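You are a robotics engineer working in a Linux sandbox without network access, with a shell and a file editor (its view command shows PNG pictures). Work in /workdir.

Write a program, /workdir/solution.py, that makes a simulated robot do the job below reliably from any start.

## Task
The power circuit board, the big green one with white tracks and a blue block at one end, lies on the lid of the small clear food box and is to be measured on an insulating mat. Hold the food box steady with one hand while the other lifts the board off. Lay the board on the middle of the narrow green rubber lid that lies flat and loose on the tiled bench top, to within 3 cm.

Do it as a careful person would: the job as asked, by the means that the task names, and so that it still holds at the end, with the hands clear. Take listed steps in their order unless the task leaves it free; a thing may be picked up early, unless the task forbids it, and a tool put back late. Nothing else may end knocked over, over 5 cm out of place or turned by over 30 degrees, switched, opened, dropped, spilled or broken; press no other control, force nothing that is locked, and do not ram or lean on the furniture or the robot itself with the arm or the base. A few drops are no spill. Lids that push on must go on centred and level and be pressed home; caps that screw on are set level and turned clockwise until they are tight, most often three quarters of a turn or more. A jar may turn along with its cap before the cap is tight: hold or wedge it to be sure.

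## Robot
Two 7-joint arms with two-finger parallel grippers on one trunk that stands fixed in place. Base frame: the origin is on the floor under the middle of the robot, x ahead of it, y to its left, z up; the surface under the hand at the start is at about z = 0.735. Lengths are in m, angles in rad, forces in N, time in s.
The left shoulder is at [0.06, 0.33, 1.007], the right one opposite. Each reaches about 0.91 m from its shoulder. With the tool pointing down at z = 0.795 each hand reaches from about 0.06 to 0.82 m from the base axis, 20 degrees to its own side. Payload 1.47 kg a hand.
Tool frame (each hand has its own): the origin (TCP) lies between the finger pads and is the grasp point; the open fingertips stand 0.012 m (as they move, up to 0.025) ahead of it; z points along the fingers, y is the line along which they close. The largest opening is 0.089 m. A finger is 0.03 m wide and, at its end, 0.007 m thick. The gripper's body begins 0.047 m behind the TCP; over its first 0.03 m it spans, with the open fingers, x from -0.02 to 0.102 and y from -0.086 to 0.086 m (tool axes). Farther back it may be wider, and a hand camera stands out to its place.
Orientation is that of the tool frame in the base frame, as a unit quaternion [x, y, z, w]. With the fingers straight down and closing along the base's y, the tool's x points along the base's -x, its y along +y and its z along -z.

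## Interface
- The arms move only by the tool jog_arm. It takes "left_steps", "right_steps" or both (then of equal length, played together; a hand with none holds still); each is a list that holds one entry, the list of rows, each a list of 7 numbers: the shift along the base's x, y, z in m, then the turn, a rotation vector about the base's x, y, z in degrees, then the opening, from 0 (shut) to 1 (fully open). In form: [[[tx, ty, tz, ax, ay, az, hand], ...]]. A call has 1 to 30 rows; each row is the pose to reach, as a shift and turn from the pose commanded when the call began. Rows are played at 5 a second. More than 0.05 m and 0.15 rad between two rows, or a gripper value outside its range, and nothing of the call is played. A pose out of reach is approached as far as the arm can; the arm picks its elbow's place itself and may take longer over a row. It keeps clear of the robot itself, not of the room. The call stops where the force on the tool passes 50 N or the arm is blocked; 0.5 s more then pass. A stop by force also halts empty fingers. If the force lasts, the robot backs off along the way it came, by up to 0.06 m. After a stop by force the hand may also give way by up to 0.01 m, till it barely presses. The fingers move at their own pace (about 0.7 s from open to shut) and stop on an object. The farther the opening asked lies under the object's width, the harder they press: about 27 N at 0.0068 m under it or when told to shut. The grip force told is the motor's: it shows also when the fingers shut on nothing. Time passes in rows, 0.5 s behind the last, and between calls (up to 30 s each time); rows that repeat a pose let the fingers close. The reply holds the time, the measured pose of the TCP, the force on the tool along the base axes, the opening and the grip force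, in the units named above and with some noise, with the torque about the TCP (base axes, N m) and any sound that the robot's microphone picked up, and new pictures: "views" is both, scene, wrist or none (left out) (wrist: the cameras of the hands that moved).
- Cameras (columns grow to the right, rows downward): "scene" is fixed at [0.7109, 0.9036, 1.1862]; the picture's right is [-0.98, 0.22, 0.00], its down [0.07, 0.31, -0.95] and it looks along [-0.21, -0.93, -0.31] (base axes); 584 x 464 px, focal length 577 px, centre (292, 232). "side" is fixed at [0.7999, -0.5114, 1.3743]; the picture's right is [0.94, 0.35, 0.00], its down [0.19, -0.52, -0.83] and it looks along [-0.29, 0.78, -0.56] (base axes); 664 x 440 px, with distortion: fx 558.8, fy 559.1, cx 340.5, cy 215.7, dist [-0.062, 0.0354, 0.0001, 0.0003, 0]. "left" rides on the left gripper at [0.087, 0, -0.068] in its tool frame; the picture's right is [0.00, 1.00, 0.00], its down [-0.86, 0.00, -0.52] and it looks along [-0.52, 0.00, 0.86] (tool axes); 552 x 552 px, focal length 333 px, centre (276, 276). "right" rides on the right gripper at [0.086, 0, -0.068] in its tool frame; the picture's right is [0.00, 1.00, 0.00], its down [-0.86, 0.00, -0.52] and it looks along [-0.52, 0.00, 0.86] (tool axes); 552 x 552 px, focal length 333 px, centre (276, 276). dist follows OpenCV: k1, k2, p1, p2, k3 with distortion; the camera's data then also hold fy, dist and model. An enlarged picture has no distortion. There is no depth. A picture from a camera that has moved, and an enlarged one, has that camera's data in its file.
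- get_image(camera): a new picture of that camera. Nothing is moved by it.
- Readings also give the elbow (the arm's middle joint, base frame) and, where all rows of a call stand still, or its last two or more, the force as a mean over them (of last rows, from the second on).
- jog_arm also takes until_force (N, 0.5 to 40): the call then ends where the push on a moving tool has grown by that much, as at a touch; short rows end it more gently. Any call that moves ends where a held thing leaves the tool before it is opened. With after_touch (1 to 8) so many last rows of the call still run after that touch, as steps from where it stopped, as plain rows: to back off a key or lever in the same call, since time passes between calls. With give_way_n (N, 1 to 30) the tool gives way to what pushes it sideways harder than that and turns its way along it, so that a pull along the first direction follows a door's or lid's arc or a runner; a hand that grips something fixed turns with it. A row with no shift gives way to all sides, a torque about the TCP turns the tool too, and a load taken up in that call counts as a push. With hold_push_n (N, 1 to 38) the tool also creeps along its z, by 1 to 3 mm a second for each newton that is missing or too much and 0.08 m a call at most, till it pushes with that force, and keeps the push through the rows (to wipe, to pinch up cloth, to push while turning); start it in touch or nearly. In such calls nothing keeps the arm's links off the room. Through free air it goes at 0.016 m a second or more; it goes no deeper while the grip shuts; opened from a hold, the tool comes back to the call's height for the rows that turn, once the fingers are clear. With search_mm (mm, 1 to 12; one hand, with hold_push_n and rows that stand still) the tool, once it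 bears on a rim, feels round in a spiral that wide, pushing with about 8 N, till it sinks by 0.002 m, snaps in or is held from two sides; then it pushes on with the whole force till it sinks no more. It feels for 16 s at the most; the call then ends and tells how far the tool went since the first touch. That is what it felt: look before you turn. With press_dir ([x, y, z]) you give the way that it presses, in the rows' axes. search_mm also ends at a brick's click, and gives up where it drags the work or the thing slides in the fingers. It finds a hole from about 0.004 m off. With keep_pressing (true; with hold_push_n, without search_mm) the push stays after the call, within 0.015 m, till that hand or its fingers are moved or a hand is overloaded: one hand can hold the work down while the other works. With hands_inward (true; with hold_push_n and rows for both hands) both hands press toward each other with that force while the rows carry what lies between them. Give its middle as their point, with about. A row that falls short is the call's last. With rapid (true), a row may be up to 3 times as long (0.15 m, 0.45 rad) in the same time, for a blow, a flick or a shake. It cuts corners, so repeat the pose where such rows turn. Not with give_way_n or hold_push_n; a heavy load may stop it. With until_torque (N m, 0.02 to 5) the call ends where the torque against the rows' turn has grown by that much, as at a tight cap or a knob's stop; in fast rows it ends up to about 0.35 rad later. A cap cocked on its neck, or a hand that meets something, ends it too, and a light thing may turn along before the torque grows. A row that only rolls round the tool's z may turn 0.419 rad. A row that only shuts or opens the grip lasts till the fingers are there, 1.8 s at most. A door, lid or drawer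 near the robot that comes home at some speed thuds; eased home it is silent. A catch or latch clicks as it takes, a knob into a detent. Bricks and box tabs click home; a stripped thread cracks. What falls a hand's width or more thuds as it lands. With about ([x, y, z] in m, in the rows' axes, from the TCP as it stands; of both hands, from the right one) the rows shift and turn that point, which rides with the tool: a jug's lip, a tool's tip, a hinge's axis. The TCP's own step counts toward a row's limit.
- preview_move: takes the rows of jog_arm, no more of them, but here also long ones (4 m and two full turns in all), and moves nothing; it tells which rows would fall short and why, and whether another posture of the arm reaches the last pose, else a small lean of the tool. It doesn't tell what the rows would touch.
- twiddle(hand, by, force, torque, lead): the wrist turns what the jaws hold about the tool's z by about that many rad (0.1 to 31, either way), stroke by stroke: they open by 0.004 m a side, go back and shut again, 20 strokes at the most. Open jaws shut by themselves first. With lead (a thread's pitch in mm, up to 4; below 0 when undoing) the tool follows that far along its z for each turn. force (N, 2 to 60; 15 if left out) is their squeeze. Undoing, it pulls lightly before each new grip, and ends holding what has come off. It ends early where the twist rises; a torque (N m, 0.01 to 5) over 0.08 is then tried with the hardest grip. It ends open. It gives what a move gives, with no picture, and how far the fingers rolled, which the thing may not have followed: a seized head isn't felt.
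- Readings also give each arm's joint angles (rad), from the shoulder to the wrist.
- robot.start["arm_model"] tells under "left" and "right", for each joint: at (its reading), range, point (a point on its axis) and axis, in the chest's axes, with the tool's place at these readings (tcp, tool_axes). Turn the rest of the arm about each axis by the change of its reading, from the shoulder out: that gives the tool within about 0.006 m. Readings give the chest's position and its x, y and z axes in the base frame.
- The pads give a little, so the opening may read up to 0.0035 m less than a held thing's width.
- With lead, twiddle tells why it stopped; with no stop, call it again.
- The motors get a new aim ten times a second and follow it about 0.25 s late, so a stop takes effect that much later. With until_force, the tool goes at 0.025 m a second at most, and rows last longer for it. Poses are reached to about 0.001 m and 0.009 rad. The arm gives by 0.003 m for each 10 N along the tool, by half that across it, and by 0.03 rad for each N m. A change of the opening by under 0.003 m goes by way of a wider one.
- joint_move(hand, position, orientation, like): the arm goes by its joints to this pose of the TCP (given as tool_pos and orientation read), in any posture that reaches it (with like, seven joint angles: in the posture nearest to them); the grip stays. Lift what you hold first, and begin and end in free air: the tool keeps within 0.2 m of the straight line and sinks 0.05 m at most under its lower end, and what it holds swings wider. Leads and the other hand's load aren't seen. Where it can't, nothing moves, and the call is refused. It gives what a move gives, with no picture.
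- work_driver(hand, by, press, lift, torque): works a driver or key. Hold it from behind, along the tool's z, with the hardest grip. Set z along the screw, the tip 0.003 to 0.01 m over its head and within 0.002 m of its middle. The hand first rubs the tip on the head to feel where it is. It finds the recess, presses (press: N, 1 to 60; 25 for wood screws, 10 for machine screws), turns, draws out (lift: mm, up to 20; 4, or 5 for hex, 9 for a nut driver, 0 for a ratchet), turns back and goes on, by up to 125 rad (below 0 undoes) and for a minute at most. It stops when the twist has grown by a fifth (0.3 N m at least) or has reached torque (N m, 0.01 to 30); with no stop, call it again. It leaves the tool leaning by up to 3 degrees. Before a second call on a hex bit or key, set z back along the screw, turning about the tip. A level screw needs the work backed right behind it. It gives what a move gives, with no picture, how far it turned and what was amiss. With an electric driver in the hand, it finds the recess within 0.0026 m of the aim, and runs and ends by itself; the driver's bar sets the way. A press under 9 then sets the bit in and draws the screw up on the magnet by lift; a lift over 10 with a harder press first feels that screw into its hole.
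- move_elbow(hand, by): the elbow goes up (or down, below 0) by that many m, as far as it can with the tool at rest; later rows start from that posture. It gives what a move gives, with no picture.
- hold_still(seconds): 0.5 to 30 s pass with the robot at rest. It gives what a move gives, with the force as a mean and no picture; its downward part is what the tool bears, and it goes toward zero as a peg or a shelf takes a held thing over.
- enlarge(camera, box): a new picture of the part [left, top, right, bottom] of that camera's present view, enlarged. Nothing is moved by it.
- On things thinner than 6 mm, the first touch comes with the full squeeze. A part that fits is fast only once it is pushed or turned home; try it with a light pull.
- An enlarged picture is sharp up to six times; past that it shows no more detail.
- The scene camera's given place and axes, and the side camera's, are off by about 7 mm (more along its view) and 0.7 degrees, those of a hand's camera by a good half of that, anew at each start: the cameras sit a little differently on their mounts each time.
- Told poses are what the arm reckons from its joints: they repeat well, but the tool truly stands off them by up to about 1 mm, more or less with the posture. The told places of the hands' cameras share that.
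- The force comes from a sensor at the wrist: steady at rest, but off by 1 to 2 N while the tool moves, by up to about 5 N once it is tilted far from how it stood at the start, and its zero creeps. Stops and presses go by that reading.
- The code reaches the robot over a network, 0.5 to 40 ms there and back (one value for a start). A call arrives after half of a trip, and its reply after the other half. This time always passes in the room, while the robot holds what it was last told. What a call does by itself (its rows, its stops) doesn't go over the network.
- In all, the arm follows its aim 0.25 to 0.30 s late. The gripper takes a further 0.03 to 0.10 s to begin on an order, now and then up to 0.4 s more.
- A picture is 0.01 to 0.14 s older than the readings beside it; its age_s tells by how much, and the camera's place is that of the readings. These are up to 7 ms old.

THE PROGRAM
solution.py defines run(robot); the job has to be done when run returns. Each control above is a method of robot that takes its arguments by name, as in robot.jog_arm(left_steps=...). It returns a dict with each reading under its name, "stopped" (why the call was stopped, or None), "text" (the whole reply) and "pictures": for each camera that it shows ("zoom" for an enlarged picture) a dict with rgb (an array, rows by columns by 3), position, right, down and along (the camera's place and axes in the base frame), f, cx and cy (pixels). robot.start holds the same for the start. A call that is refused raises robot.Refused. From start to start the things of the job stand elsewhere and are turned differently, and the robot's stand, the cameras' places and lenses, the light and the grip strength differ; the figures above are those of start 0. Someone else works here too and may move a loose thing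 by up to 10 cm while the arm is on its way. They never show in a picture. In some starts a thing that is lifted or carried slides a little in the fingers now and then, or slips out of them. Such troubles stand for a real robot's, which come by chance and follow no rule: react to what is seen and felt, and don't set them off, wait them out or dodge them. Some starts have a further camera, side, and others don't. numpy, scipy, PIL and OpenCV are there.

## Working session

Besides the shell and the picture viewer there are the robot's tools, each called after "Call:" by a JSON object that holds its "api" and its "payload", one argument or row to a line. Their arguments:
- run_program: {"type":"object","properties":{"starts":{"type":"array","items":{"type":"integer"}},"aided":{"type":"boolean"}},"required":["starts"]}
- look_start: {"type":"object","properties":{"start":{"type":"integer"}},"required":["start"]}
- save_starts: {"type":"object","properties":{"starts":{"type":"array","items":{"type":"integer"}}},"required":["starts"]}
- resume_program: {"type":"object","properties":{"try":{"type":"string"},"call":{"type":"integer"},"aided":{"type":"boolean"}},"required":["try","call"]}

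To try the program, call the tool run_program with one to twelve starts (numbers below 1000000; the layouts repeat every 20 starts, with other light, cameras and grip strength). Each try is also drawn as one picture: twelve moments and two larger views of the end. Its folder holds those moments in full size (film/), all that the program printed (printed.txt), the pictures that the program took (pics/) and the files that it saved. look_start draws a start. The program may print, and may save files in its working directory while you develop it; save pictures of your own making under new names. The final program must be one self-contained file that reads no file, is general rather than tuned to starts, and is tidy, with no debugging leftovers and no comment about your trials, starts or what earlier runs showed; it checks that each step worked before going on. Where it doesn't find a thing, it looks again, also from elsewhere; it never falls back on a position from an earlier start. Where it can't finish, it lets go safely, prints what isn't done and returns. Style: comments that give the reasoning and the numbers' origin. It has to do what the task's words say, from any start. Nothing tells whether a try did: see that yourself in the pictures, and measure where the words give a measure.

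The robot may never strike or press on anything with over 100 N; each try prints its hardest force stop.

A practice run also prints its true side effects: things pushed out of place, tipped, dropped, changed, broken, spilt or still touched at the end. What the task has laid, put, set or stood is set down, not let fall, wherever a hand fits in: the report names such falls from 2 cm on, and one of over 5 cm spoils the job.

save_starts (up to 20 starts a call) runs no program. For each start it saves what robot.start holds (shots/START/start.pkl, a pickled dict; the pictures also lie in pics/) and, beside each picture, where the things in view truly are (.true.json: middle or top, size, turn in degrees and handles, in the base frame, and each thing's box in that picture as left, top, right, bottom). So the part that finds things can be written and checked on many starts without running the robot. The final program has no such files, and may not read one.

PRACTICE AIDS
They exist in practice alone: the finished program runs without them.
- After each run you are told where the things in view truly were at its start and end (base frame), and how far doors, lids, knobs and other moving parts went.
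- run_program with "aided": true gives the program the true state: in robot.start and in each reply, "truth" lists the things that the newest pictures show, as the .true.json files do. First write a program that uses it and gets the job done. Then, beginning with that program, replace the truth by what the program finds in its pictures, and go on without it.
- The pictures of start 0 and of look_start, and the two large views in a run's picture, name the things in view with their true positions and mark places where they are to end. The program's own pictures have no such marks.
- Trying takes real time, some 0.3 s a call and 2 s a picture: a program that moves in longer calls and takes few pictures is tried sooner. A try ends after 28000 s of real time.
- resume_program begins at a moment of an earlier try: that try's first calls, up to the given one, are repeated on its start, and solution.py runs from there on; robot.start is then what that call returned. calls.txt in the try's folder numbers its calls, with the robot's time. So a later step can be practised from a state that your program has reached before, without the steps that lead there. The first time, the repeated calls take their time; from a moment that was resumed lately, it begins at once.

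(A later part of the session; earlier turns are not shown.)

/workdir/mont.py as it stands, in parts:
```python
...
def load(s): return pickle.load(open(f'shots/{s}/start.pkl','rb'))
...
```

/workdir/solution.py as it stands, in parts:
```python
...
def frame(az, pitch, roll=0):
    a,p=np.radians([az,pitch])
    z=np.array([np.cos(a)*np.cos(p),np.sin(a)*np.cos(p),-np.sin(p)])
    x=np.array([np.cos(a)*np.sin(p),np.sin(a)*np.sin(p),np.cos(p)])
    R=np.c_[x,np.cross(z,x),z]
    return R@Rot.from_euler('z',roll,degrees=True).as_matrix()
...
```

View /workdir/v/a.png

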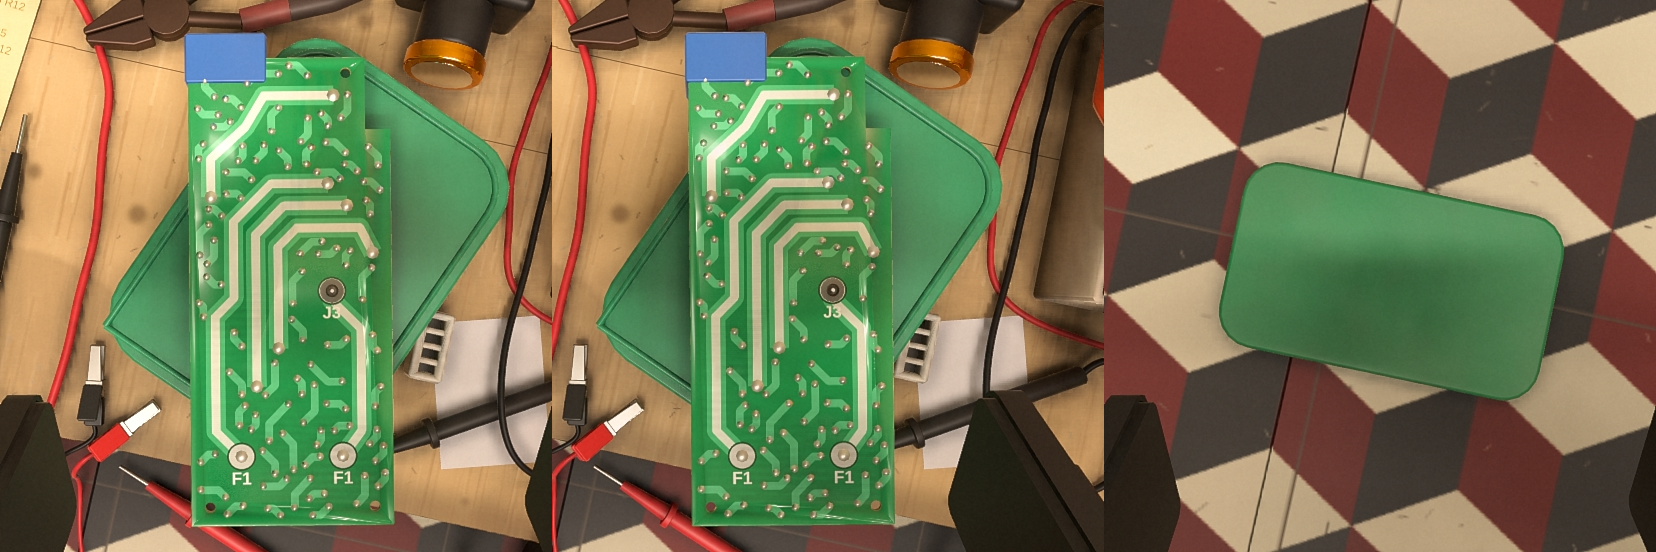

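```bash
cd /workdir; cat > t3.py <<'E'
import pickle,cv2,numpy as np
o=pickle.load(open('runs/006_start0/out.pkl','rb'))
c=o[0]; D=0.1948; s=D/c['f']
# board frame from its outline in picture 0
corn=np.array([[192.3,525.3],[393.5,523.8],[188.5,82]])
u=corn[2]-corn[0]; u/=np.linalg.norm(u); v=np.array([u[1],-u[0]])
org=(corn[0]+corn[1])/2+u*0.078/s
print(u,v,np.linalg.norm(corn[1]-corn[0])*s)
res=0.0001
U,V=np.meshgrid(np.arange(-0.085,0.085,res),np.arange(0.04,-0.04,-res))
m=org+(U[...,None]*u+V[...,None]*v)/s
im=cv2.remap(c['rgb'],m[...,0].astype('f4'),m[...,1].astype('f4'),cv2.INTER_CUBIC)
np.save('board_top.npy',im)
im=im.copy()
for a in range(-80,81,10):
    x=850+a*10; cv2.line(im,(x,0),(x,799),(255,0,0),1); cv2.putText(im,str(a),(x+2,14),0,0.5,(0,0,0),1)
for a in range(-30,31,10):
    y=400-a*10; cv2.line(im,(0,y),(1699,y),(255,0,0),1); cv2.putText(im,str(a),(2,y-2),0,0.5,(0,0,0),1)
cv2.imwrite('v/a.png',im[...,::-1])
E
python3 t3.py
```

```text
[-0.00857176 -0.99996326] [-0.99996326  0.00857176] 0.06401249256831167
```

View /workdir/v/a.png

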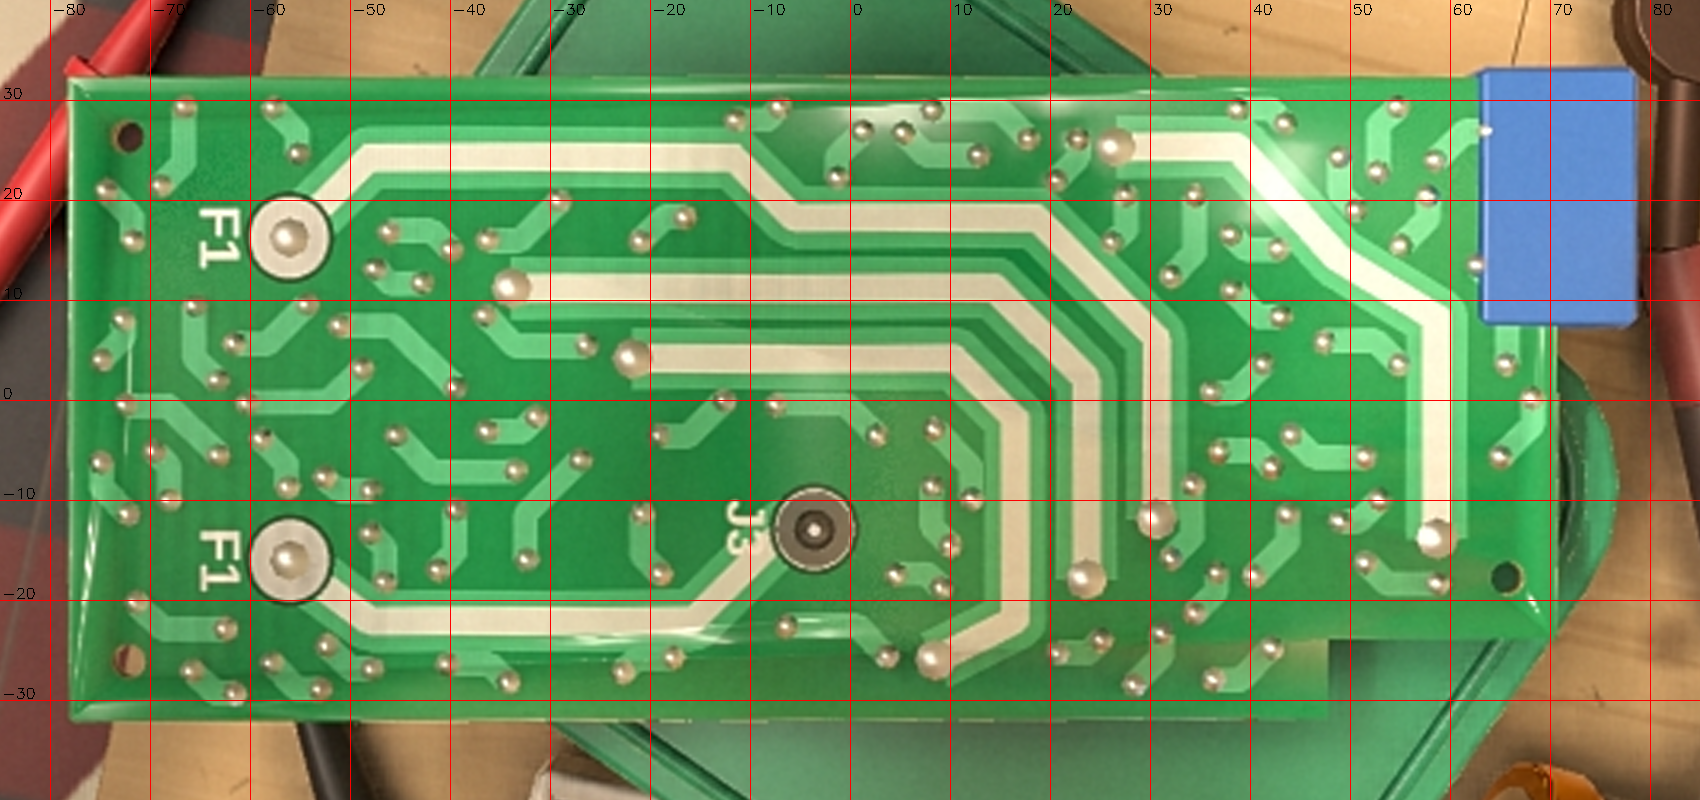

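```bash
cd /workdir; mkdir -p src; cat > src/a_vision.py <<'E'
"""Lift the power board off the food box, which the other hand holds, and lay it on the rubber lid.

The loose rubber lid is called "the mat" here, to tell it from the lid of the food box.
Lengths are in m and angles in degrees, unless a name or a comment says otherwise.
"""
from collections import namedtuple

import cv2
import numpy as np
from scipy.optimize import least_squares
from scipy.spatial.transform import Rotation

# ---------------------------------------------------------------------------------------------
# The things, as measured on the things themselves. None of this says where they are.
# ---------------------------------------------------------------------------------------------
BENCH_Z = 0.735                # from the robot's description; every set-down is felt, not assumed
BOARD_HALF = (0.078, 0.032)    # half length (with the blue block) and half width
BOARD_LEGS = 0.0195            # its parts hang below it: the face with the tracks is this high
BOARD_WEIGHT = 1.3             # N
# Middle lines of the five wide white tracks, in mm. The board's frame has its origin in the
# middle of that face, x toward the blue block and z out of the face.
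TRACKS_MM = (
    ((-52.8, 19.5), (-48.2, 24.2), (-11.6, 24.2), (-5.6, 18.2), (18.6, 18.2), (30.6, 6.2), (30.6, -11.8)),
    ((-33.8, 11.2), (14.6, 11.2), (23.6, 2.2), (23.6, -17.8)),
    ((-21.8, 4.2), (10.5, 4.2), (16.5, -1.8), (16.5, -21.9), (8.4, -26.0)),
    ((26.6, 25.3), (38.6, 25.3), (48.6, 14.3), (58.6, 9.2), (58.6, -13.8)),
    ((-52.5, -18.6), (-48.0, -22.0), (-15.6, -22.0), (-8.5, -14.9)),
)
TRACK_WIDTH_MM = 2.8
PADS_MM = ((-56.0, 16.2), (-56.0, -16.0))    # two round white pads, 8 mm across

Plate = namedtuple("Plate", "half radius thick")    # a flat green rectangle with round corners
MAT = Plate((0.0675, 0.039), 0.014, 0.005)
BOX_LID = Plate((0.067, 0.049), 0.017, 0.004)
LID_OVERHANG = 0.004           # the box's lid stands out over its walls by this much

UP = np.array([0.0, 0.0, 1.0])


# ---------------------------------------------------------------------------------------------
# Geometry
# ---------------------------------------------------------------------------------------------
class Pose:
    """A frame: its origin p and its axes, the columns of R."""

    def __init__(self, p=(0, 0, 0), R=np.eye(3)):
        self.p, self.R = np.array(p, float), np.array(R, float)

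    def __matmul__(self, other):
        return Pose(self.at(other.p), self.R @ other.R)

    def at(self, points):
        return np.asarray(points, float) @ self.R.T + self.p

    def inverse(self):
        return Pose(-self.p @ self.R, self.R.T)

    def moved(self, shift):
        return Pose(self.p + shift, self.R)

    def nudged(self, change):
        """Shifted by change[:3] and turned by change[3:] (rad), both in its own axes."""
        return self @ Pose(change[:3], Rotation.from_rotvec(change[3:]).as_matrix())

    def angle_to(self, other):
        return np.degrees(Rotation.from_matrix(self.R.T @ other.R).magnitude())

    @property
    def yaw(self):
        return np.degrees(np.arctan2(self.R[1, 0], self.R[0, 0]))

    @property
    def tilt(self):
        return np.degrees(np.arccos(np.clip(self.R[2, 2], -1, 1)))


def turn(axis, angle):
    return Rotation.from_euler(axis, angle, degrees=True).as_matrix()


def level(p, yaw=0.0):
    return Pose(p, turn("z", yaw))


def heading(yaw):
    return turn("z", yaw)[:, 0]


def bearing(vector):
    return np.degrees(np.arctan2(vector[1], vector[0]))


def wrap(angle, period=360.0):
    return (angle + period / 2) % period - period / 2


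def block(xs, ys, zs):
    return np.array([(x, y, z) for x in xs for y in ys for z in zs], float)


# The board with all its parts, and 1.5 mm to spare: what it can hide in a picture.
BOARD_HULL = block((-0.0795, 0.0795), (-0.0335, 0.0335), (-BOARD_LEGS, 0.003))


# ---------------------------------------------------------------------------------------------
# Pictures
# ---------------------------------------------------------------------------------------------
class View:
    """A picture with its camera. mount is the camera's error on its mount, as far as known."""

    def __init__(self, picture, mount=np.zeros(6)):
        self.f, self.centre = picture["f"], np.array([picture["cx"], picture["cy"]]) - 0.5
        self.told = Pose(picture["position"], np.c_[picture["right"], picture["down"], picture["along"]])
        self.camera = self.told.nudged(mount)
        rgb = np.ascontiguousarray(picture["rgb"])
        if picture.get("dist") is not None:
            lens = np.array([[self.f, 0, self.centre[0]], [0, picture.get("fy", self.f), self.centre[1]], [0, 0, 1]])
            ideal = np.array([[self.f, 0, self.centre[0]], [0, self.f, self.centre[1]], [0, 0, 1]])
            rgb = cv2.undistort(rgb, lens, np.asarray(picture["dist"], float), None, ideal)
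        red, green, blue = cv2.split(rgb.astype(np.float32))
        self.red = red                  # white tracks on green differ most in red
        self.green_edge = green - red   # linear in the light, so blur does not shift its edges
        # Green by ratios, which shade and exposure leave alone. The lids reach 0.25 to 0.45;
        # tiles, wood and the clear box stay under 0.1. The second test rules out light blue.
        red, green, blue = (cv2.GaussianBlur(c, (0, 0), 0.8) + 6 for c in (red, green, blue))
        self.green = ((green - red > 0.13 * (green + red)) & (green > 1.05 * blue)).astype(np.float32)
        self.open = np.ones_like(self.green)    # 0 where a known thing hides the scene

    def pixels(self, points):
        local = self.camera.inverse().at(points)
        return self.centre + self.f * local[..., :2] / np.maximum(local[..., 2:], 1e-3)

    def rays(self, pixels):
        """Directions in the camera's own axes."""
        flat = (np.asarray(pixels, float) - self.centre) / self.f
        return np.concatenate([flat, np.ones_like(flat[..., :1])], -1)

    def on_level(self, pixel, z):
        """The point at height z that a pixel shows, or None if it looks nearly level or up."""
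        ray = self.camera.R @ self.rays(pixel)
        drop = self.camera.p[2] - z
        return self.camera.p - ray * drop / ray[2] if ray[2] < -0.2 and drop > 0.03 else None

    def sample(self, channel, points):
        """The channel's values at a two-dimensional array of points; 0 outside the picture."""
        return cv2.remap(channel, self.pixels(points).astype(np.float32), None, cv2.INTER_LINEAR)

    def hide(self, corners):
        """Notes that the convex body with these corners stands before the scene."""
        outline = np.clip(self.pixels(corners), -1e4, 1e4).round().astype(np.int32)
        cv2.fillConvexPoly(self.open, cv2.convexHull(outline), 0.0)


def grid(reach, step):
    """A square of points in a frame's xy plane: x along the columns, y along the rows."""
    line = np.arange(-round(reach / step), round(reach / step) + 1) * step
    x, y = np.meshgrid(line, line)
    return np.dstack([x, y, np.zeros_like(x)])


def turned_copies(image, yaws):
    middle = ((image.shape[1] - 1) / 2, (image.shape[0] - 1) / 2)
    return {yaw: cv2.warpAffine(image, cv2.getRotationMatrix2D(middle, -float(yaw), 1), image.shape[::-1])
            for yaw in yaws}


def best_match(image, patterns, method, step):
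    """The score and the pose, from the image's middle, of the turned pattern that fits best."""
    best = (-np.inf, None)
    for yaw, pattern in patterns.items():
        scores = cv2.matchTemplate(image, pattern, method)
        _, score, _, spot = cv2.minMaxLoc(scores)
        if score > best[0]:
            x, y = (np.array(spot) - (np.array(scores.shape[::-1]) - 1) / 2) * step
            best = (score, level((x, y, 0), yaw))
    return best


def peaks(response, offsets):
    """Each row's highest value, and its offset refined by a parabola."""
    rows = np.arange(len(response))
    index = np.argmax(response[:, 1:-1], axis=1) + 1
    before, top, after = (response[rows, index + k] for k in (-1, 0, 1))
    shift = np.clip(0.5 * (before - after) / np.minimum(before - 2 * top + after, -1e-6), -1, 1)
    return top, offsets[index] + shift * (offsets[1] - offsets[0])


# ---------------------------------------------------------------------------------------------
# The board: found by its tracks, which give its whole pose from one picture
# ---------------------------------------------------------------------------------------------
Sighting = namedtuple("Sighting", "pose share told rays points normals")
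SEARCH_STEP = 0.0015           # m a pixel in the coarse search: half a track's width


def fine_lines(image):
    """Keeps details of a track's width and evens out their contrast, against glare and shade."""
    detail = cv2.GaussianBlur(image, (0, 0), 0.9) - cv2.GaussianBlur(image, (0, 0), 2.5)
    return detail / np.sqrt(cv2.GaussianBlur(detail * detail, (0, 0), 5) + 9)


def board_patterns():
    """The tracks as the coarse search sees them, every 4 degrees (2 mm at the tracks' ends)."""
    size, fine = 97, 8
    per_mm = fine / (SEARCH_STEP * 1000)
    image = np.zeros((size * fine, size * fine), np.float32)

    def spots(mm):
        return (np.array(mm) * per_mm + (size * fine - 1) / 2).round().astype(np.int32)

    cv2.polylines(image, [spots(track) for track in TRACKS_MM], False, 150.0, round(TRACK_WIDTH_MM * per_mm))
    for pad in PADS_MM:
        cv2.circle(image, spots(pad).tolist(), round(4 * per_mm), 150.0, -1)
    image = cv2.resize(image, (size, size), interpolation=cv2.INTER_AREA)
    detail = cv2.GaussianBlur(image, (0, 0), 0.9) - cv2.GaussianBlur(image, (0, 0), 2.5)
    return turned_copies(detail, range(-180, 180, 4))


def track_points():
    """Points every 2.5 mm on the tracks, short of their bends, and the directions across."""
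    points, normals = [], []
    for track in TRACKS_MM:
        corners = np.c_[track, np.zeros(len(track))]
        for start, end in zip(corners, corners[1:]):
            length = np.linalg.norm(end - start)
            along = (end - start) / length
            for distance in np.arange(2.5, length - 2.4, 2.5):
                points.append((start + distance * along) / 1000)
                normals.append(np.cross(UP, along))
    return np.array(points), np.array(normals)


BOARD_PATTERNS = board_patterns()
TRACK_POINTS, TRACK_NORMALS = track_points()


def misses_mm(camera, pose, rays, points, normals):
    """How far the rays land in the pose's xy plane from the lines through the points."""
    local = pose.inverse() @ camera
    rays = rays @ local.R.T
    hits = local.p - rays * (local.p[2] / rays[:, 2:])
    return 1000 * np.sum((hits - points) * normals, axis=1)


def fit_board(view, pose):
    """Draws a rough pose onto the tracks. share tells how much of them was really seen there."""
    step = 0.00025
    across = np.arange(-16, 17) * step
    kernel = np.where(np.abs(across) < TRACK_WIDTH_MM / 2000, 1.0, 0.0)
    kernel = cv2.GaussianBlur(kernel[None], (0, 0), 1.5)[0]
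    kernel = (kernel - kernel.mean()) / np.linalg.norm(kernel - kernel.mean())
    # The search across each track narrows; it starts at half the 7 mm between two tracks.
    for reach in (14, 12, 8, 6, 4):
        offsets = np.arange(-reach - 16, reach + 17) * step
        lines = TRACK_POINTS[:, None] + offsets[:, None] * TRACK_NORMALS[:, None]
        along = 0.001 * np.cross(TRACK_NORMALS, UP)[:, None]
        profiles = sum(view.sample(view.red, pose.at(lines + k * along)) for k in (-1, 0, 1)) / 3
        windows = np.lib.stride_tricks.sliding_window_view(profiles, len(kernel), axis=1)
        likeness = windows @ kernel / (np.sqrt(len(kernel)) * (windows.std(axis=2) + 2))
        top, found = peaks(likeness, offsets[16:-16])
        good = top > 0.55
        if good.mean() < 0.25:
            return None
        points, normals = TRACK_POINTS[good], TRACK_NORMALS[good]
        rays = view.rays(view.pixels(pose.at(points + found[good, None] * normals)))
        # A faint pull toward the present tilt steadies far views, which hardly show it.
        change = least_squares(
            lambda x: np.r_[misses_mm(view.camera, pose.nudged(x), rays, points, normals), 3 * x[3:5]],
            np.zeros(6), loss="soft_l1", f_scale=0.05 * reach, x_scale=[1, 1, 1, 15, 15, 15], max_nfev=12).x
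        pose = pose.nudged(change)
    close = np.abs(misses_mm(view.camera, pose, rays, points, normals)) < 0.45
    return Sighting(pose, close.sum() / len(TRACK_POINTS), view.told, rays[close], points[close], normals[close])


def match_board(view, planes, yaws):
    """The best of the coarse matches round the origins of these frames, fitted; or None."""
    points = grid(0.13, SEARCH_STEP)
    patterns = {yaw: BOARD_PATTERNS[yaw] for yaw in yaws}
    matches = []
    for plane in planes:
        image = fine_lines(view.sample(view.red, plane.at(points)))
        score, pose = best_match(image, patterns, cv2.TM_CCORR, SEARCH_STEP)
        matches.append((score, plane @ pose))
    for _, pose in sorted(matches, key=lambda match: -match[0])[:3]:
        sighting = fit_board(view, pose)
        # Chance lines in the clutter put at most a third of the points within 0.45 mm.
        if sighting and sighting.share > 0.55:
            return sighting
    return None


def find_board(view, expected=None, anywhere=True):
    """Looks where the board is expected, then wherever thin white lines run on green."""
    if expected is not None:
        sighting = match_board(view, [expected], range(-8, 9, 4))
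        if sighting or not anywhere:
            return sighting
    lines = cv2.morphologyEx(view.red, cv2.MORPH_TOPHAT, np.ones((11, 11), np.uint8))
    busy = cv2.GaussianBlur(np.minimum(lines, 80) * cv2.GaussianBlur(view.green, (0, 0), 4), (0, 0), 18)
    for _ in range(3):
        spot = cv2.minMaxLoc(busy)[3]
        cv2.circle(busy, spot, 55, 0.0, -1)
        # Heights from the bench to 0.15 m above it, in steps of 5 % in the board's apparent size.
        middles, z = [], BENCH_Z + BOARD_LEGS
        while z < BENCH_Z + 0.15 and view.on_level(spot, z) is not None:
            middles.append(view.on_level(spot, z))
            z += 0.05 * (view.camera.p[2] - z)
        sighting = match_board(view, [Pose(p) for p in middles], BOARD_PATTERNS)
        if sighting:
            return sighting
    return None


def solve_mount(sightings):
    """A hand camera's error on its mount, from views of the resting board with the hand turned.

    Returns that error and the mean miss in mm, which is large if the board moved meanwhile.
    """
    first = sightings[0].pose
    # The mounts are off by about 4 mm and 0.4 degrees; that much weighs as a miss of 1 mm.
    spread = np.r_[[0.004] * 3, [0.007] * 3]

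    def misses(x):
        return np.concatenate([misses_mm(s.told.nudged(x[:6]), first.nudged(x[6:]), s.rays, s.points, s.normals)
                               for s in sightings])

    x = least_squares(lambda x: np.r_[misses(x), x[:6] / spread], np.zeros(12), x_scale=np.r_[spread, spread]).x
    return x[:6], np.sqrt(np.mean(misses(x) ** 2))


# ---------------------------------------------------------------------------------------------
# The two green lids: found by colour and size, then fitted to their outline
# ---------------------------------------------------------------------------------------------
PlateFit = namedtuple("PlateFit", "pose seen agreed")


def plate_distance(plate, points):
    """The distance of points, in the plate's frame, from its outline; below 0 inside."""
    over = np.abs(points[..., :2]) - plate.half + plate.radius
    return np.linalg.norm(np.maximum(over, 0), axis=-1) + np.minimum(over.max(axis=-1), 0) - plate.radius


def plate_sides(plate):
    """Points every 3 mm on the plate's straight sides, and their outward directions."""
    points, normals = [], []
    for quarter in range(4):
        out, half = plate.half[quarter % 2], plate.half[1 - quarter % 2] - plate.radius
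        for along in np.arange(-half, half, 0.003):
            points.append(turn("z", 90 * quarter) @ (out, along, 0))
            normals.append(heading(90 * quarter))
    return np.array(points), np.array(normals)


def fit_plate(view, plate, around, reach):
    """Fits the plate's top face, level at the height of around and within reach of it.

    seen is the share of its outline that is in view, agreed the share of that which really has
    green inside and none outside.
    """
    step = 0.002
    distance = plate_distance(plate, grid(0.094, step))
    pattern = np.where(distance < 0, 1.0, np.where(distance < 0.008, -1.0, 0.0)).astype(np.float32)
    points = around + grid(0.094 + reach, step)
    # Green speaks for the plate, other colours against it, and what is hidden says nothing.
    evidence = view.sample((2 * view.green - 1) * view.open, points)
    _, offset = best_match(evidence, turned_copies(pattern, range(0, 180, 3)), cv2.TM_CCORR, step)
    pose = offset.moved(around)

    sides, normals = plate_sides(plate)
    for reach in (0.005, 0.003):
        # Where a side faces the camera, the green ends at that side's lower edge.
        facing = np.sum((view.camera.p - pose.at(sides)) * (normals @ pose.R.T), axis=1) > 0
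        rim = sides - np.outer(facing, plate.thick * UP)
        offsets = np.arange(-reach, reach + 1e-6, 0.00025)
        lines = pose.at(rim[:, None] + offsets[:, None] * normals[:, None])
        inside, outside = (view.sample(view.green, pose.at(rim + d * normals)[None])[0] for d in (-reach, reach))
        seen = view.sample(view.open, lines)[:, len(offsets) // 3:].min(axis=1) > 0.99
        good = seen & (inside > 0.5) & (outside < 0.5)
        if good.sum() < 8:
            break
        profiles = cv2.GaussianBlur(view.sample(view.green_edge, lines), (0, 0), sigmaX=2, sigmaY=0.1)
        found = peaks(-np.gradient(profiles, axis=1), offsets)[1][good]
        lever = np.c_[normals[good, :2], np.cross(sides[good], normals[good])[:, 2]]
        # The faint pull toward no change settles a direction in which no side is in view.
        x = least_squares(lambda x: np.r_[lever @ x - found, 0.05 * x * (1, 1, 0.06)] * 1000, np.zeros(3),
                          loss="soft_l1", f_scale=0.5).x
        pose = pose.nudged([x[0], x[1], 0, 0, 0, x[2]])
    return PlateFit(pose, seen.mean(), good.sum() / max(seen.sum(), 1))


def find_mat(view, min_seen):
    """The green patch on the bench that has the mat's outline, or None."""
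    z = BENCH_Z + MAT.thick
    _, _, stats, middles = cv2.connectedComponentsWithStats((view.green * view.open).astype(np.uint8))
    fits = []
    for index in 1 + np.argsort(-stats[1:, cv2.CC_STAT_AREA])[:6]:
        around = view.on_level(middles[index], z)
        if around is not None and stats[index, cv2.CC_STAT_AREA] > 300:
            fit = fit_plate(view, MAT, around, 0.06)
            if fit.seen >= min_seen and fit.agreed > 0.85:
                fits.append(fit)
    return max(fits, key=lambda fit: fit.seen * fit.agreed).pose if fits else None
E
cat > t4.py <<'E'
import sys,pickle,json,glob,time; sys.path.insert(0,'src')
from a_vision import *
for s in range(20):
    st=pickle.load(open(f'shots/{s}/start.pkl','rb'))
    T={t['name']:t for f in glob.glob(f'shots/{s}/pics/*.true.json') for t in json.load(open(f))['things']}
    line=f'{s:2d}'
    for cam in ['right','left','scene','side']:
        p=st['pictures'][cam]; v=View(p); t0=time.time()
        b=find_board(v); t1=time.time(); m=find_mat(v,0.6); t2=time.time()
        line+=f' |{cam[:2]}{"D" if "dist" in p else " "}{p.get("model"," ")[0]}{p["f"]:.0f}'
        line+=' b'+('%3.0f%4.0f%4.0f %.2f'%(*(1000*(b.pose.p-T['power circuit board']['centre']-[0,0,.0085])),b.share) if b else ' '*16)
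        line+=' m'+('%3.0f%4.0f%3.0f'%(*(1000*(m.p-T['spare green lid']['centre'])[:2]),wrap(m.yaw-T['spare green lid']['yaw'],180)) if m else ' '*10)
    print(line,'%.1f %.1f'%(t1-t0,t2-t1))
E
python3 t4.py
```

```text
 0 |ri  333 b  2   7  -0 0.87 m  0   1 -0 |le  333 b                 m           |sc  577 b -6 -11  -5 0.62 m           |siDr559 b -0   4   0 0.66 m -2   2 -1 0.4 0.3
 1 |ri  333 b -1  -1  -4 0.82 m           |le  333 b -1  -6   1 0.55 m -1  -3 -1 |sc  637 b                 m           |siDr559 b  3  -1  -2 0.66 m           0.5 0.3
 2 |ri  333 b                 m  1  -1 -2 |le  333 b                 m -2   1 -1 |sc  598 b  4  -1  -4 0.57 m           |siDr559 b-10   6   2 0.78 m-11   4 -0 0.4 0.3
 3 |ri  333 b 13  -2 -11 0.78 m           |le  333 b -2   5   1 0.93 m -3   4 -0 |sc  631 b  1  -1  -3 0.72 m           |siDr559 b -4  -5  -1 0.96 m -6  -3 -1 0.4 0.2
 4 |ri  333 b  0  -1  -0 0.79 m           |le  333 b  2  -4   4 0.89 m  3  -3 -0 |sc  637 b                 m           |siDr559 b  1  -8  -4 0.79 m           0.3 0.2
 5 |ri  333 b  9  -5  -4 0.63 m  2  -7 -0 |le  333 b                 m  1   3  0 |sc  567 b -1  -0  -8 0.62 m           |siDr559 b  2   7 -13 0.68 m           0.4 0.4
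 6 |ri  333 b                 m  3  -2 -2 |le  333 b -1  -3   2 0.75 m  1  -3 -0 |sc  534 b  3   2  -3 0.88 m           |siDr559 b  2   6   6 0.61 m -0  14 -1 0.5 0.3
 7 |ri  333 b  3  -2  -3 0.80 m           |le  333 b -3  -6   1 0.86 m -3  -3 -1 |sc  538 b -3  -4  -0 0.80 m           |siDr559 b -9  -1  -2 0.97 m-12   1 -0 0.3 0.2
 8 |ri  333 b  1  -5   7 0.85 m           |le  333 b  1  -2   1 0.87 m -1  -3  1 |sc  510 b                 m           |siDr559 b -2  -5  -3 0.78 m           0.3 0.2
 9 |ri  333 b -4  -2   5 0.82 m -2   1  1 |le  333 b  5  -3   0 0.92 m  4  -3  0 |sc  565 b                 m           |siDr559 b  2   1   2 0.70 m           0.5 0.4
10 |ri  333 b  6  -1   4 0.89 m           |le  333 b -2   2  10 0.79 m -1   4 -0 |sc  515 b                 m           |siDr509 b -1   5   2 0.66 m -5   8 -1 0.4 0.4
11 |ri  333 b  0   5   2 0.63 m -2   6 -0 |le  333 b -9  -4  11 0.68 m -7  -8  0 |sc  594 b                 m -6 -26 -2 |siDr559 b  1  -3  -3 0.99 m  2   0  2 0.4 0.2
12 |ri  333 b  5  -0   1 0.83 m  0  -2  0 |le  333 b                 m -2  -2  0 |sc  588 b                 m           |siDr559 b  0   3  -5 0.82 m  4   2 -1 0.5 0.2
13 |ri  333 b                 m           |le  333 b 10  -5  -0 0.77 m  7  -1 -0 |sc  546 b                 m           |siDr535 b -1   3   0 0.99 m           0.4 0.2
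14 |ri  333 b 12   4  -4 0.80 m           |le  333 b                 m -6  -1 -0 |sc  637 b                 m           |siDr473 b -4   3  -9 0.66 m           0.4 0.4
15 |ri  333 b                 m -1  -2 -1 |le  333 b  0  -3  -2 0.97 m -1  -1 -0 |sc  637 b                 m           |siDr420 b  2   2  -1 0.71 m           0.4 0.3
16 |ri  333 b  3  -1  -2 0.55 m -0  -0 -2 |le  333 b                 m -7  -1 -1 |sc  586 b                 m           |siDr431 b  5  -1   1 0.97 m           0.4 0.3
17 |ri  333 b  8   2  -8 0.71 m -2  -0  3 |le  333 b                 m -3  -0  1 |sc  600 b 25 -13 -10 0.64 m           |siDr559 b  0  -7   1 0.72 m -1  -3  0 0.4 0.4
18 |ri  333 b                 m           |le  333 b -5   5   1 0.82 m -6   6 -0 |sc  496 b                 m           |siDr372 b -6   7  -8 0.72 m           0.4 0.4
19 |ri  333 b  1  -5   2 0.82 m           |le  333 b -0   1   8 0.65 m  3   2  0 |sc  511 b                 m           |siDr535 b                 m  6   5  2 1.3 0.4
```

```bash
cd /workdir; cat > src/b_motion.py <<'E'


# ---------------------------------------------------------------------------------------------
# The hands
# ---------------------------------------------------------------------------------------------
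OPEN = 0.0888                  # the largest opening
FINGER_HALF = 0.015            # half a finger's width
SIDE = {"left": 1, "right": -1}
OTHER = {"left": "right", "right": "left"}


class Unfinished(Exception):
    """A step did not work and cannot be made good."""


class Dropped(Exception):
    """The board is not between the fingers."""


def aim(yaw, pitch, roll=0.0):
    """Tool axes: fingers toward yaw and pitch below level, the camera on top until it is rolled."""
    return turn("z", yaw) @ turn("y", 90 + pitch) @ turn("z", 180 + roll)


def tip_lead(opening):
    """How far the fingertips stand ahead of the TCP: they swing on 55 mm links, 12 to 25 mm."""
    return np.sqrt(0.055 ** 2 - (opening / 2 - 0.009) ** 2) - 0.030


def facing(point, distance, yaw, pitch, roll=0.0):
    """A tool pose that points at the point; its camera then sees it clear above the fingers."""
    R = aim(yaw, pitch, roll)
    return Pose(point - distance * R[:, 2], R)


class Hand:
    """One arm with its gripper and camera. readings is shared and holds the newest reply."""

    def __init__(self, robot, name, readings):
        self.robot, self.name, self.readings = robot, name, readings
        self.side = SIDE[name]
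        self.shoulder = robot.start["chest position"] + np.array(robot.start["arm_model"][name]["point"][0])
        self.opening = OPEN
        self.mount = np.zeros(6)

    def read(self, what):
        return self.readings[f"{self.name}_{what}"]

    @property
    def pose(self):
        return Pose(self.read("tool_pos"), Rotation.from_quat(self.read("orientation")).as_matrix())

    def row(self, start, pose):
        spin = Rotation.from_matrix(pose.R @ start.R.T).as_rotvec(degrees=True)
        return [*(pose.p - start.p).tolist(), *spin.tolist(), min(1.0, self.opening / OPEN)]

    def path(self, goals, step, pivot):
        """Poses through the goals, a row apart; the tool's point pivot goes in straight lines."""
        poses, start = [], self.pose
        for goal in goals:
            spin = Rotation.from_matrix(goal.R @ start.R.T).as_rotvec()
            shift = goal.at(pivot) - start.at(pivot)
            # The TCP's step is at most the pivot's plus its swing; a row may turn 0.15 rad.
            length = np.linalg.norm(shift) + np.linalg.norm(spin) * np.linalg.norm(pivot)
            count = max(1, int(np.ceil(max(length / step, np.linalg.norm(spin) / 0.13))))
            for share in np.arange(1, count + 1) / count:
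                R = Rotation.from_rotvec(share * spin).as_matrix() @ start.R
                poses.append(Pose(start.at(pivot) + share * shift - R @ pivot, R))
            start = goal
        return poses

    def move(self, *goals, step=0.04, opening=None, rest=0, pivot=np.zeros(3), **options):
        """Moves through the goals, or stays if there is none. Returns why it stopped, or None."""
        if opening is not None:
            self.opening = opening
        poses = self.path(goals or [self.pose], step, pivot)
        poses += poses[-1:] * rest
        for first in range(0, len(poses), 30):
            start = self.pose
            rows = [self.row(start, pose) for pose in poses[first:first + 30]]
            # What the last call fell short of must not make the first row too long.
            gap = np.array(rows[0][:6])
            extra = int(max(np.linalg.norm(gap[:3]) / 0.049, np.linalg.norm(gap[3:]) / 8.5))
            if extra:
                return "the arm fell short"
            self.readings.update(self.robot.jog_arm(**{f"{self.name}_steps": [rows]}, **options))
            if self.readings["stopped"]:
                return self.readings["stopped"]
        return None

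    def reaches(self, *goals, pivot=np.zeros(3)):
        """Whether the arm, clear of the rest of the robot, can follow the way through the goals."""
        poses = self.path(goals, 0.12, pivot)
        keep = np.unique(np.linspace(0, len(poses) - 1, 30).round().astype(int))
        rows = [self.row(self.pose, poses[index]) for index in keep]
        try:
            return "every row is in reach" in self.robot.preview_move(**{f"{self.name}_steps": [rows]})["text"]
        except self.robot.Refused:
            return False

    def is_at(self, pose, distance=0.004, angle=2.5):
        return np.linalg.norm(self.pose.p - pose.p) < distance and self.pose.angle_to(pose) < angle

    def travel(self, pose):
        """A long move high above the bench: by the joints if that is allowed, else straight."""
        if self.is_at(pose):
            return
        try:
            self.readings.update(self.robot.joint_move(
                hand=self.name, position=pose.p.tolist(), orientation=Rotation.from_matrix(pose.R).as_quat().tolist()))
        except self.robot.Refused:
            self.move(pose)

    def home(self, yaw=90):
        """Waits high on its own side, with the camera turned by yaw toward the bench's middle."""
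        if self.pose.p[2] < BENCH_Z + 0.2:
            self.move(self.pose.moved((BENCH_Z + 0.22 - self.pose.p[2]) * UP))
        self.travel(Pose(self.shoulder + (0.36, 0.13 * self.side, 0.11), aim(-self.side * yaw, 45)))

    def look(self):
        """A new picture from the hand's camera, with the gripper in it marked as hiding things."""
        reply = self.robot.get_image(camera=self.name)
        view = View(reply["pictures"][self.name], self.mount)
        inner = self.read("grip_width") / 2 - 0.003
        for side in (-1, 1):
            tip = block((-0.018, 0.018), (side * inner, side * (inner + 0.016)), (tip_lead(2 * inner) + 0.003,))
            root = block((-0.018, 0.018), (side * (inner - 0.008), side * 0.1), (-0.04,))
            view.hide(self.pose.at(np.r_[tip, root]))
        view.open[int(0.92 * len(view.open)):] = 0    # the gripper's body
        return view


# ---------------------------------------------------------------------------------------------
# The job
# ---------------------------------------------------------------------------------------------
CARRY_HEIGHT = 0.045           # of the board's underside over the bench: clears leads and power strip
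HOLD_PITCH = 42                # the holding fingers lie across the box's top edge at this slope
HOLD_OPENING = 0.029           # puts the lower fingertip 2 mm outside the wall when the upper ...
HOLD_INSET = 0.0175            # ... is this far inside the corner, where its push cannot tip the box
HOLD_PUSH = 6                  # N, several times the board's weight


class Job:
    def __init__(self, robot):
        self.robot = robot
        readings = dict(robot.start)
        self.left, self.right = Hand(robot, "left", readings), Hand(robot, "right", readings)
        self.board = None      # the middle of the board's top face, as last seen
        self.mat = None        # the middle of the mat's top face, as last seen
        self.held_at = None    # the upper fingertip's place on the box, while the box is held
        self.carrier = None    # the hand that has the board

    def other(self, hand):
        return self.left if hand is self.right else self.right

    # ----- looking -----

    def views(self, hands, fixed=True):
        """Ever new views of the bench: as the robot stands, then from above with these hands."""
        for hand in (self.left, self.right):
            yield hand.look()
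        if fixed:
            for camera in ("side", "scene"):
                if camera in self.robot.start["pictures"]:
                    yield View(self.robot.get_image(camera=camera)["pictures"][camera])
        for yaw in (90, 50, 130, 10):
            for hand in hands:
                hand.home(yaw)
                yield hand.look()

    def free_hands(self):
        return [hand for hand in (self.left, self.right)
                if hand is not self.carrier and not (hand is self.left and self.held_at is not None)]

    def search_board(self):
        for view in self.views(self.free_hands()):
            sighting = find_board(view)
            if sighting:
                self.board = sighting.pose
                return
        raise Unfinished("the board was not found")

    def search_mat(self):
        for view in self.views(self.free_hands(), fixed=False):
            view.hide(self.board.at(BOARD_HULL))
            mat = find_mat(view, 0.5)
            if mat:
                self.mat = mat
                return
        raise Unfinished("the rubber lid was not found")

    def see_board(self, hand):
        """Looks at the board from where the hand is. Returns the view and the sighting, if any."""
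        view = hand.look()
        sighting = find_board(view, self.board)
        if sighting:
            self.board = sighting.pose
            view.hide(self.board.at(BOARD_HULL))
        return view, sighting

    def calibrate(self, hand):
        """Finds how the hand's camera sits on its mount; its 4 mm are too much for the box's edge.

        The views turn the hand about all three axes and keep to its own side of the board.
        """
        for _ in range(3):
            sightings = []
            for swing, pitch, roll in ((40, 35, 0), (0, 54, -50), (10, 36, 50), (20, 50, 0)):
                yaw = bearing(self.board.p - hand.shoulder) - hand.side * swing
                hand.travel(facing(self.board.p, 0.19, yaw, pitch, roll))
                sightings.append(self.see_board(hand)[1])
            sightings = [sighting for sighting in sightings if sighting]
            if len(sightings) >= 3:
                mount, miss = solve_mount(sightings)
                self.note("mount", hand.name, len(sightings), (mount * 1000).round(1), miss)
                # The arm's own errors leave about 0.3 mm; more means that the board was moved.
                if miss < 0.8:
                    hand.mount = mount
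                    self.board = fit_board(hand.look(), self.board).pose
                    return
            self.search_board()
        raise Unfinished("the board was not seen well enough to measure its place")

    def box_under_board(self, view):
        """The top face of the box's lid, if the board lies on it; else None."""
        under = self.board.at((0, 0, -BOARD_LEGS))
        if under[2] < BENCH_Z + 0.025:
            return None
        fit = fit_plate(view, BOX_LID, under, 0.07)
        self.note("box", fit.pose, fit.seen, fit.agreed)
        return fit.pose if fit.seen > 0.2 and fit.agreed > 0.7 else None

    # ----- holding the box -----

    def hold_box(self, lid):
        """Pinches a free corner of the box, one finger on the lid and one on the wall below it.

        The box is wider than the jaws open, and a level pinch would squeeze its corner out. This
        way the hand also presses the box onto the bench.
        """
        hand = self.left
        walls = np.array(BOX_LID.half) - LID_OVERHANG
        choices = []
        for signs in ((1, 1), (1, -1), (-1, 1), (-1, -1)):
            corner = lid.at((*(walls * signs), 0))
            yaw = bearing(lid.R @ (-signs[0], -signs[1], 0))
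            # The hand must come from the left arm's side; the board has to leave the tip room.
            if -100 < yaw < -5:
                choices.append((self.board.inverse().at(corner + HOLD_INSET * heading(yaw)), corner, yaw))
        _, corner, yaw = max(choices, key=lambda choice: abs(choice[0][1]))
        inward = heading(yaw)
        # 3 mm along the edge, away from the other hand; the finger is 30 mm wide.
        tip = corner + HOLD_INSET * inward + 0.003 * heading(yaw + 90)
        R = aim(yaw, HOLD_PITCH, -90)    # the camera points away from the other hand, too
        upper = R[:, 1] * np.sign(R[2, 1])
        on_lid = Pose(tip - tip_lead(HOLD_OPENING) * R[:, 2] - HOLD_OPENING / 2 * upper, R)

        hand.move(opening=HOLD_OPENING)
        hand.travel(on_lid.moved(0.07 * UP - 0.06 * inward))
        hand.move(on_lid.moved(0.008 * UP - 0.02 * inward), step=0.03)
        hand.move(on_lid.moved(0.005 * UP), step=0.006)
        self.held_at = tip
        if not hand.move(on_lid.moved(-0.006 * UP), step=0.002, until_force=3):
            return False
        self.note("touch", (hand.pose.p - on_lid.p) * 1000)
        press = dict(rest=5, hold_push_n=HOLD_PUSH, press_dir=[0, 0, -1], keep_pressing=True)
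        hand.move(**press)
        for opening in (0.019, 0.015, 0.011):
            hand.move(opening=opening, rest=2)
            self.note("pinch", hand.read("grip_width"), hand.read("gripper_force"), hand.read("ft_force"))
            if self.box_is_pinched():
                break
        hand.move(**press)
        self.note("held", hand.read("grip_width"), hand.read("gripper_force"), hand.read("ft_force"))
        return self.box_is_pinched()

    def box_is_pinched(self):
        # With only the upper finger bearing, the motor tells about half of the push.
        return self.left.read("gripper_force") > 5.5 and self.left.read("grip_width") > self.left.opening + 0.0015

    def let_go_of_box(self):
        """Opens, and draws the fingers out along themselves so that neither lifts the lid's rim."""
        if self.held_at is not None:
            hand = self.left
            hand.move(hand.pose.moved(0.002 * UP), opening=HOLD_OPENING + 0.003, rest=1)
            hand.move(hand.pose.moved(-0.03 * hand.pose.R[:, 2]), hand.pose.moved(-0.14 * hand.pose.R[:, 2]), step=0.03)
            self.held_at = None

    # ----- the board -----

    def grip_pose(self, end, pitch, front, bite):
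        """The tool across the board's width, coming from one end, the fingertips bite below its
        face and reaching to front (from the board's middle, the way the fingers point)."""
        R = aim(0, pitch)
        lead = tip_lead(2 * BOARD_HALF[1])
        x = front - lead * R[0, 2] - FINGER_HALF * R[0, 0]
        z = -bite - lead * R[2, 2] + FINGER_HALF * R[2, 0]
        return level((0, 0, 0), end) @ Pose((x, 0, z), R)

    def grip_beside_hold(self, pitch):
        """The grip on the board's near end that stays 12 mm short of the holding finger."""
        end = 0 if self.board.R[0, 0] > 0 else 180
        hold = (self.board @ level((0, 0, 0), end)).inverse().at(self.held_at)
        front = np.clip(hold[0] - FINGER_HALF - 0.012, 0.035 - BOARD_HALF[0], 0.02)
        return self.grip_pose(end, pitch, front, 0.014)

    def take(self, hand, grip):
        """Closes in on the board, looking again on the way, and grips it. False if that failed."""
        goal = self.board @ grip
        hand.move(opening=OPEN)
        hand.travel(goal.moved(0.05 * UP - 0.05 * goal.R[:, 2]))
        for back in (0.05, 0.022):
            before = self.board
            if not self.see_board(hand)[1] or np.linalg.norm(self.board.p - before.p) > 0.012:
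                return False
            goal = self.board @ grip
            # 9 mm of play a side; wider fingers would come too near the other hand.
            hand.move(goal.moved(-back * goal.R[:, 2]), opening=2 * BOARD_HALF[1] + 0.018, step=0.03)
        stopped = hand.move(goal, step=0.005, until_force=6)
        self.note("at grip", stopped, (hand.pose.p - goal.p) * 1000)
        if np.linalg.norm(hand.pose.p - goal.p) < 0.007:
            hand.move(opening=0.0, rest=2)
            self.note("gripped", hand.read("grip_width"), hand.read("gripper_force"))
            if self.has_board(hand):
                self.carrier, self.in_hand = hand, hand.pose.inverse() @ self.board
                return True
        self.back_off(hand)
        return False

    def has_board(self, hand):
        return abs(hand.read("grip_width") - 2 * BOARD_HALF[1]) < 0.006 and hand.read("gripper_force") > 8

    def back_off(self, hand):
        """Opens and leaves the board, straight back along the fingers."""
        hand.move(opening=2 * BOARD_HALF[1] + 0.018, rest=1)
        self.carrier = None
        hand.move(hand.pose.moved(-0.03 * hand.pose.R[:, 2]), hand.pose.moved(-0.15 * hand.pose.R[:, 2]), step=0.03)

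    def tool_for(self, board):
        return board @ self.in_hand.inverse()

    def carry(self, *places, **options):
        """Takes the board through these places, and sees whether and how it is still held."""
        hand = self.carrier
        stopped = hand.move(*map(self.tool_for, places), pivot=self.in_hand.p, **options)
        self.board = hand.pose @ self.in_hand
        self.note("carry", stopped, hand.read("grip_width"), hand.read("gripper_force"), hand.read("ft_force"))
        if not self.has_board(hand):
            raise Dropped
        view = hand.look()
        sighting = find_board(view, self.board, anywhere=False)
        if sighting:
            self.note("slid", (self.board.inverse().at(sighting.pose.p) * 1000).round(1), self.board.angle_to(sighting.pose))
            self.board, self.in_hand = sighting.pose, hand.pose.inverse() @ sighting.pose
        view.hide(self.board.at(BOARD_HULL))
        return stopped, view

    def lift_off_box(self, lid):
        """The right hand lifts the board off while the left holds the box. False if it didn't."""
        hand = self.right
        if self.held_at is None and not self.hold_box(lid):
            self.let_go_of_box()
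            return False
        # The steeper the hand, the easier the board is turned and laid down later.
        for pitch in (60, 52, 45, 38, 30):
            grip = self.grip_beside_hold(pitch)
            goal = self.board @ grip
            ahead = goal.moved(0.06 * UP + 0.01 * heading(goal.yaw))
            if hand.reaches(goal.moved(-0.05 * goal.R[:, 2]), goal, ahead):
                break
        self.note("pitch", pitch)
        if not self.take(hand, grip):
            return False
        start = self.board
        self.carry(level(start.p + 0.015 * UP, start.yaw), level(start.p + 0.055 * UP, start.yaw), step=0.01)
        # Straight back by the board's length and 3 cm: it is then clear of the box and its shelf.
        away = level(self.board.p - (2 * BOARD_HALF[0] + 0.03) * heading(hand.pose.yaw), start.yaw)
        self.carry(away, level((*away.p[:2], BENCH_Z + CARRY_HEIGHT + BOARD_LEGS + 0.01), start.yaw))
        return True

    def over_mat(self, yaw, height, shift=np.zeros(3)):
        return level(self.mat.p + shift + (BOARD_LEGS + height) * UP, yaw)

    def plan_laying(self):
        """The board's yaw and its shift from the mat's middle: along the mat and none, if in reach."""
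        hand = self.carrier
        outward = bearing(self.mat.p - hand.shoulder)
        hand_yaw = wrap(hand.pose.yaw - self.board.yaw)
        best = outward + wrap(self.mat.yaw + hand_yaw - outward, 180)
        easier = np.sign(outward - best)
        choices = [(best, 0), (best + 180 * easier, 0)]
        choices += [(best + easier * off, 0) for off in (10, 25, 45, 70) if off < abs(outward - best) + 20]
        choices += [(outward, short) for short in (0.05, 0.1, 0.17)]
        for yaw, short in choices:
            shift = -short * heading(outward)
            above, down = (self.over_mat(yaw - hand_yaw, height, shift) for height in (CARRY_HEIGHT, -0.005))
            if hand.reaches(self.tool_for(above), self.tool_for(down), pivot=self.in_hand.p):
                self.note("laying", best, yaw, short)
                return yaw - hand_yaw, shift
        raise Unfinished("the rubber lid is out of reach")

    def lay_on_mat(self):
        hand = self.carrier
        self.other(hand).home()
        for _ in range(4):
            self.search_mat()
            self.note("mat", self.mat)
            yaw, shift = self.plan_laying()
            # From beside the mat the hand's camera sees it past the board: a last look.
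            across = heading(yaw + 90) * np.sign((self.board.p - self.mat.p) @ heading(yaw + 90))
            _, view = self.carry(self.over_mat(yaw, CARRY_HEIGHT, shift + 0.09 * across))
            mat = find_mat(view, 0.4)
            self.note("mat", mat)
            if mat and np.linalg.norm(mat.p - self.mat.p) < 0.02 and abs(wrap(mat.yaw - self.mat.yaw, 180)) < 8:
                yaw += wrap(mat.yaw - self.mat.yaw, 180)
                self.mat = mat
                break
        self.carry(self.over_mat(yaw, CARRY_HEIGHT, shift), self.over_mat(yaw, 0.012, shift), step=0.025)
        stopped, _ = self.carry(self.over_mat(yaw, -0.012, shift), step=0.002, until_force=3)
        self.note("down", stopped, self.board)
        self.back_off(hand)

    def work(self):
        self.search_board()
        self.right.home()
        self.calibrate(self.left)
        self.left.home()
        self.search_mat()
        self.note("mat", self.mat)
        self.calibrate(self.right)
        self.note("board", self.board)
        view, _ = self.see_board(self.right)
        lid = self.box_under_board(view)
        self.lift_off_box(lid)
        self.let_go_of_box()
        self.lay_on_mat()
        view, _ = self.see_board(self.right)
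        self.note("board", self.board)
        fit = fit_plate(view, MAT, self.mat.p, 0.03)
        self.note("mat", fit.pose, fit.seen, fit.agreed)
        self.right.home()

    def note(self, *a):
        pass


def run(robot):
    job = Job(robot)
    try:
        job.work()
    except Dropped:
        job.note("DROPPED")
        job.robot.hold_still(seconds=1)
        job.right.look()
        for c in ("scene", "side"):
            robot.get_image(camera=c)
E
cat > src/z_dev.py <<'E'


# ===== development logging =====
import pickle as _pk
_T = {}
_NAMES = {"power circuit board": "board", "spare green lid": "mat", "food box lid": "box"}
def _fmt(a, tag):
    if isinstance(a, Pose):
        t = _T.get(tag if tag in _T else "board")
        s = "(%.3f %.3f %.3f y%.0f t%.1f)" % (*a.p, a.yaw, a.tilt)
        if t:
            e = 1000 * (a.p - t["centre"] - np.array([0, 0, {"mat": .0025, "box": .002}.get(tag, .0085)]))
            s += " err %.1f %.1f %.1f y%.1f" % (*e, wrap(a.yaw - t["yaw"], 90))
        return s
    if isinstance(a, (float, np.floating)): return "%.4g" % a
    if isinstance(a, np.ndarray): return str(a.round(1))
    return str(a)[:110]
def _note(self, tag, *a):
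    print("%.1f" % self.left.readings["time_s"], tag, *[_fmt(x, tag) for x in a])
Job.note = _note
class _Spy:
    def __init__(s, r): s.r = r; s.start = r.start; s.Refused = r.Refused; s.see(r.start)
    def see(s, rep):
        for t in rep.get("truth", None) or []:
            n = _NAMES.get(t["name"])
            if n:
                o = _T.get(n)
                if o and n != "board" and np.linalg.norm(np.array(o["centre"]) - t["centre"]) > 0.005: print("   TRUTH", n, "moved", o["centre"], t["centre"], t["yaw"], rep.get("time_s"))
                _T[n] = t
    def __getattr__(s, n):
        def f(**k):
            try: rep = getattr(s.r, n)(**k)
            except s.Refused as e:
                print("   refused", n, str(e)[:160]); raise
            if n == "preview_move":
                if "every row" not in rep["text"]: print("   preview", rep["text"][:200].replace("\n", " "))
            elif rep.get("stopped") and "until_force" not in k: print("   stopped", n, rep["stopped"][:200])
            s.see(rep); return rep
        return f
_run = run
def run(robot):
    _run(_Spy(robot))
E
cat src/a_vision.py src/b_motion.py src/z_dev.py > solution.py; python3 -c "
import solution as s, kin, numpy as np
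print(np.abs(s.aim(20,40,-90)-kin.frame(20,40,-90)).max(), s.tip_lead(0.0888), s.tip_lead(0.02))"
```

```text
4.163336342344337e-16 0.012093229859444145 0.024990908339470076
```

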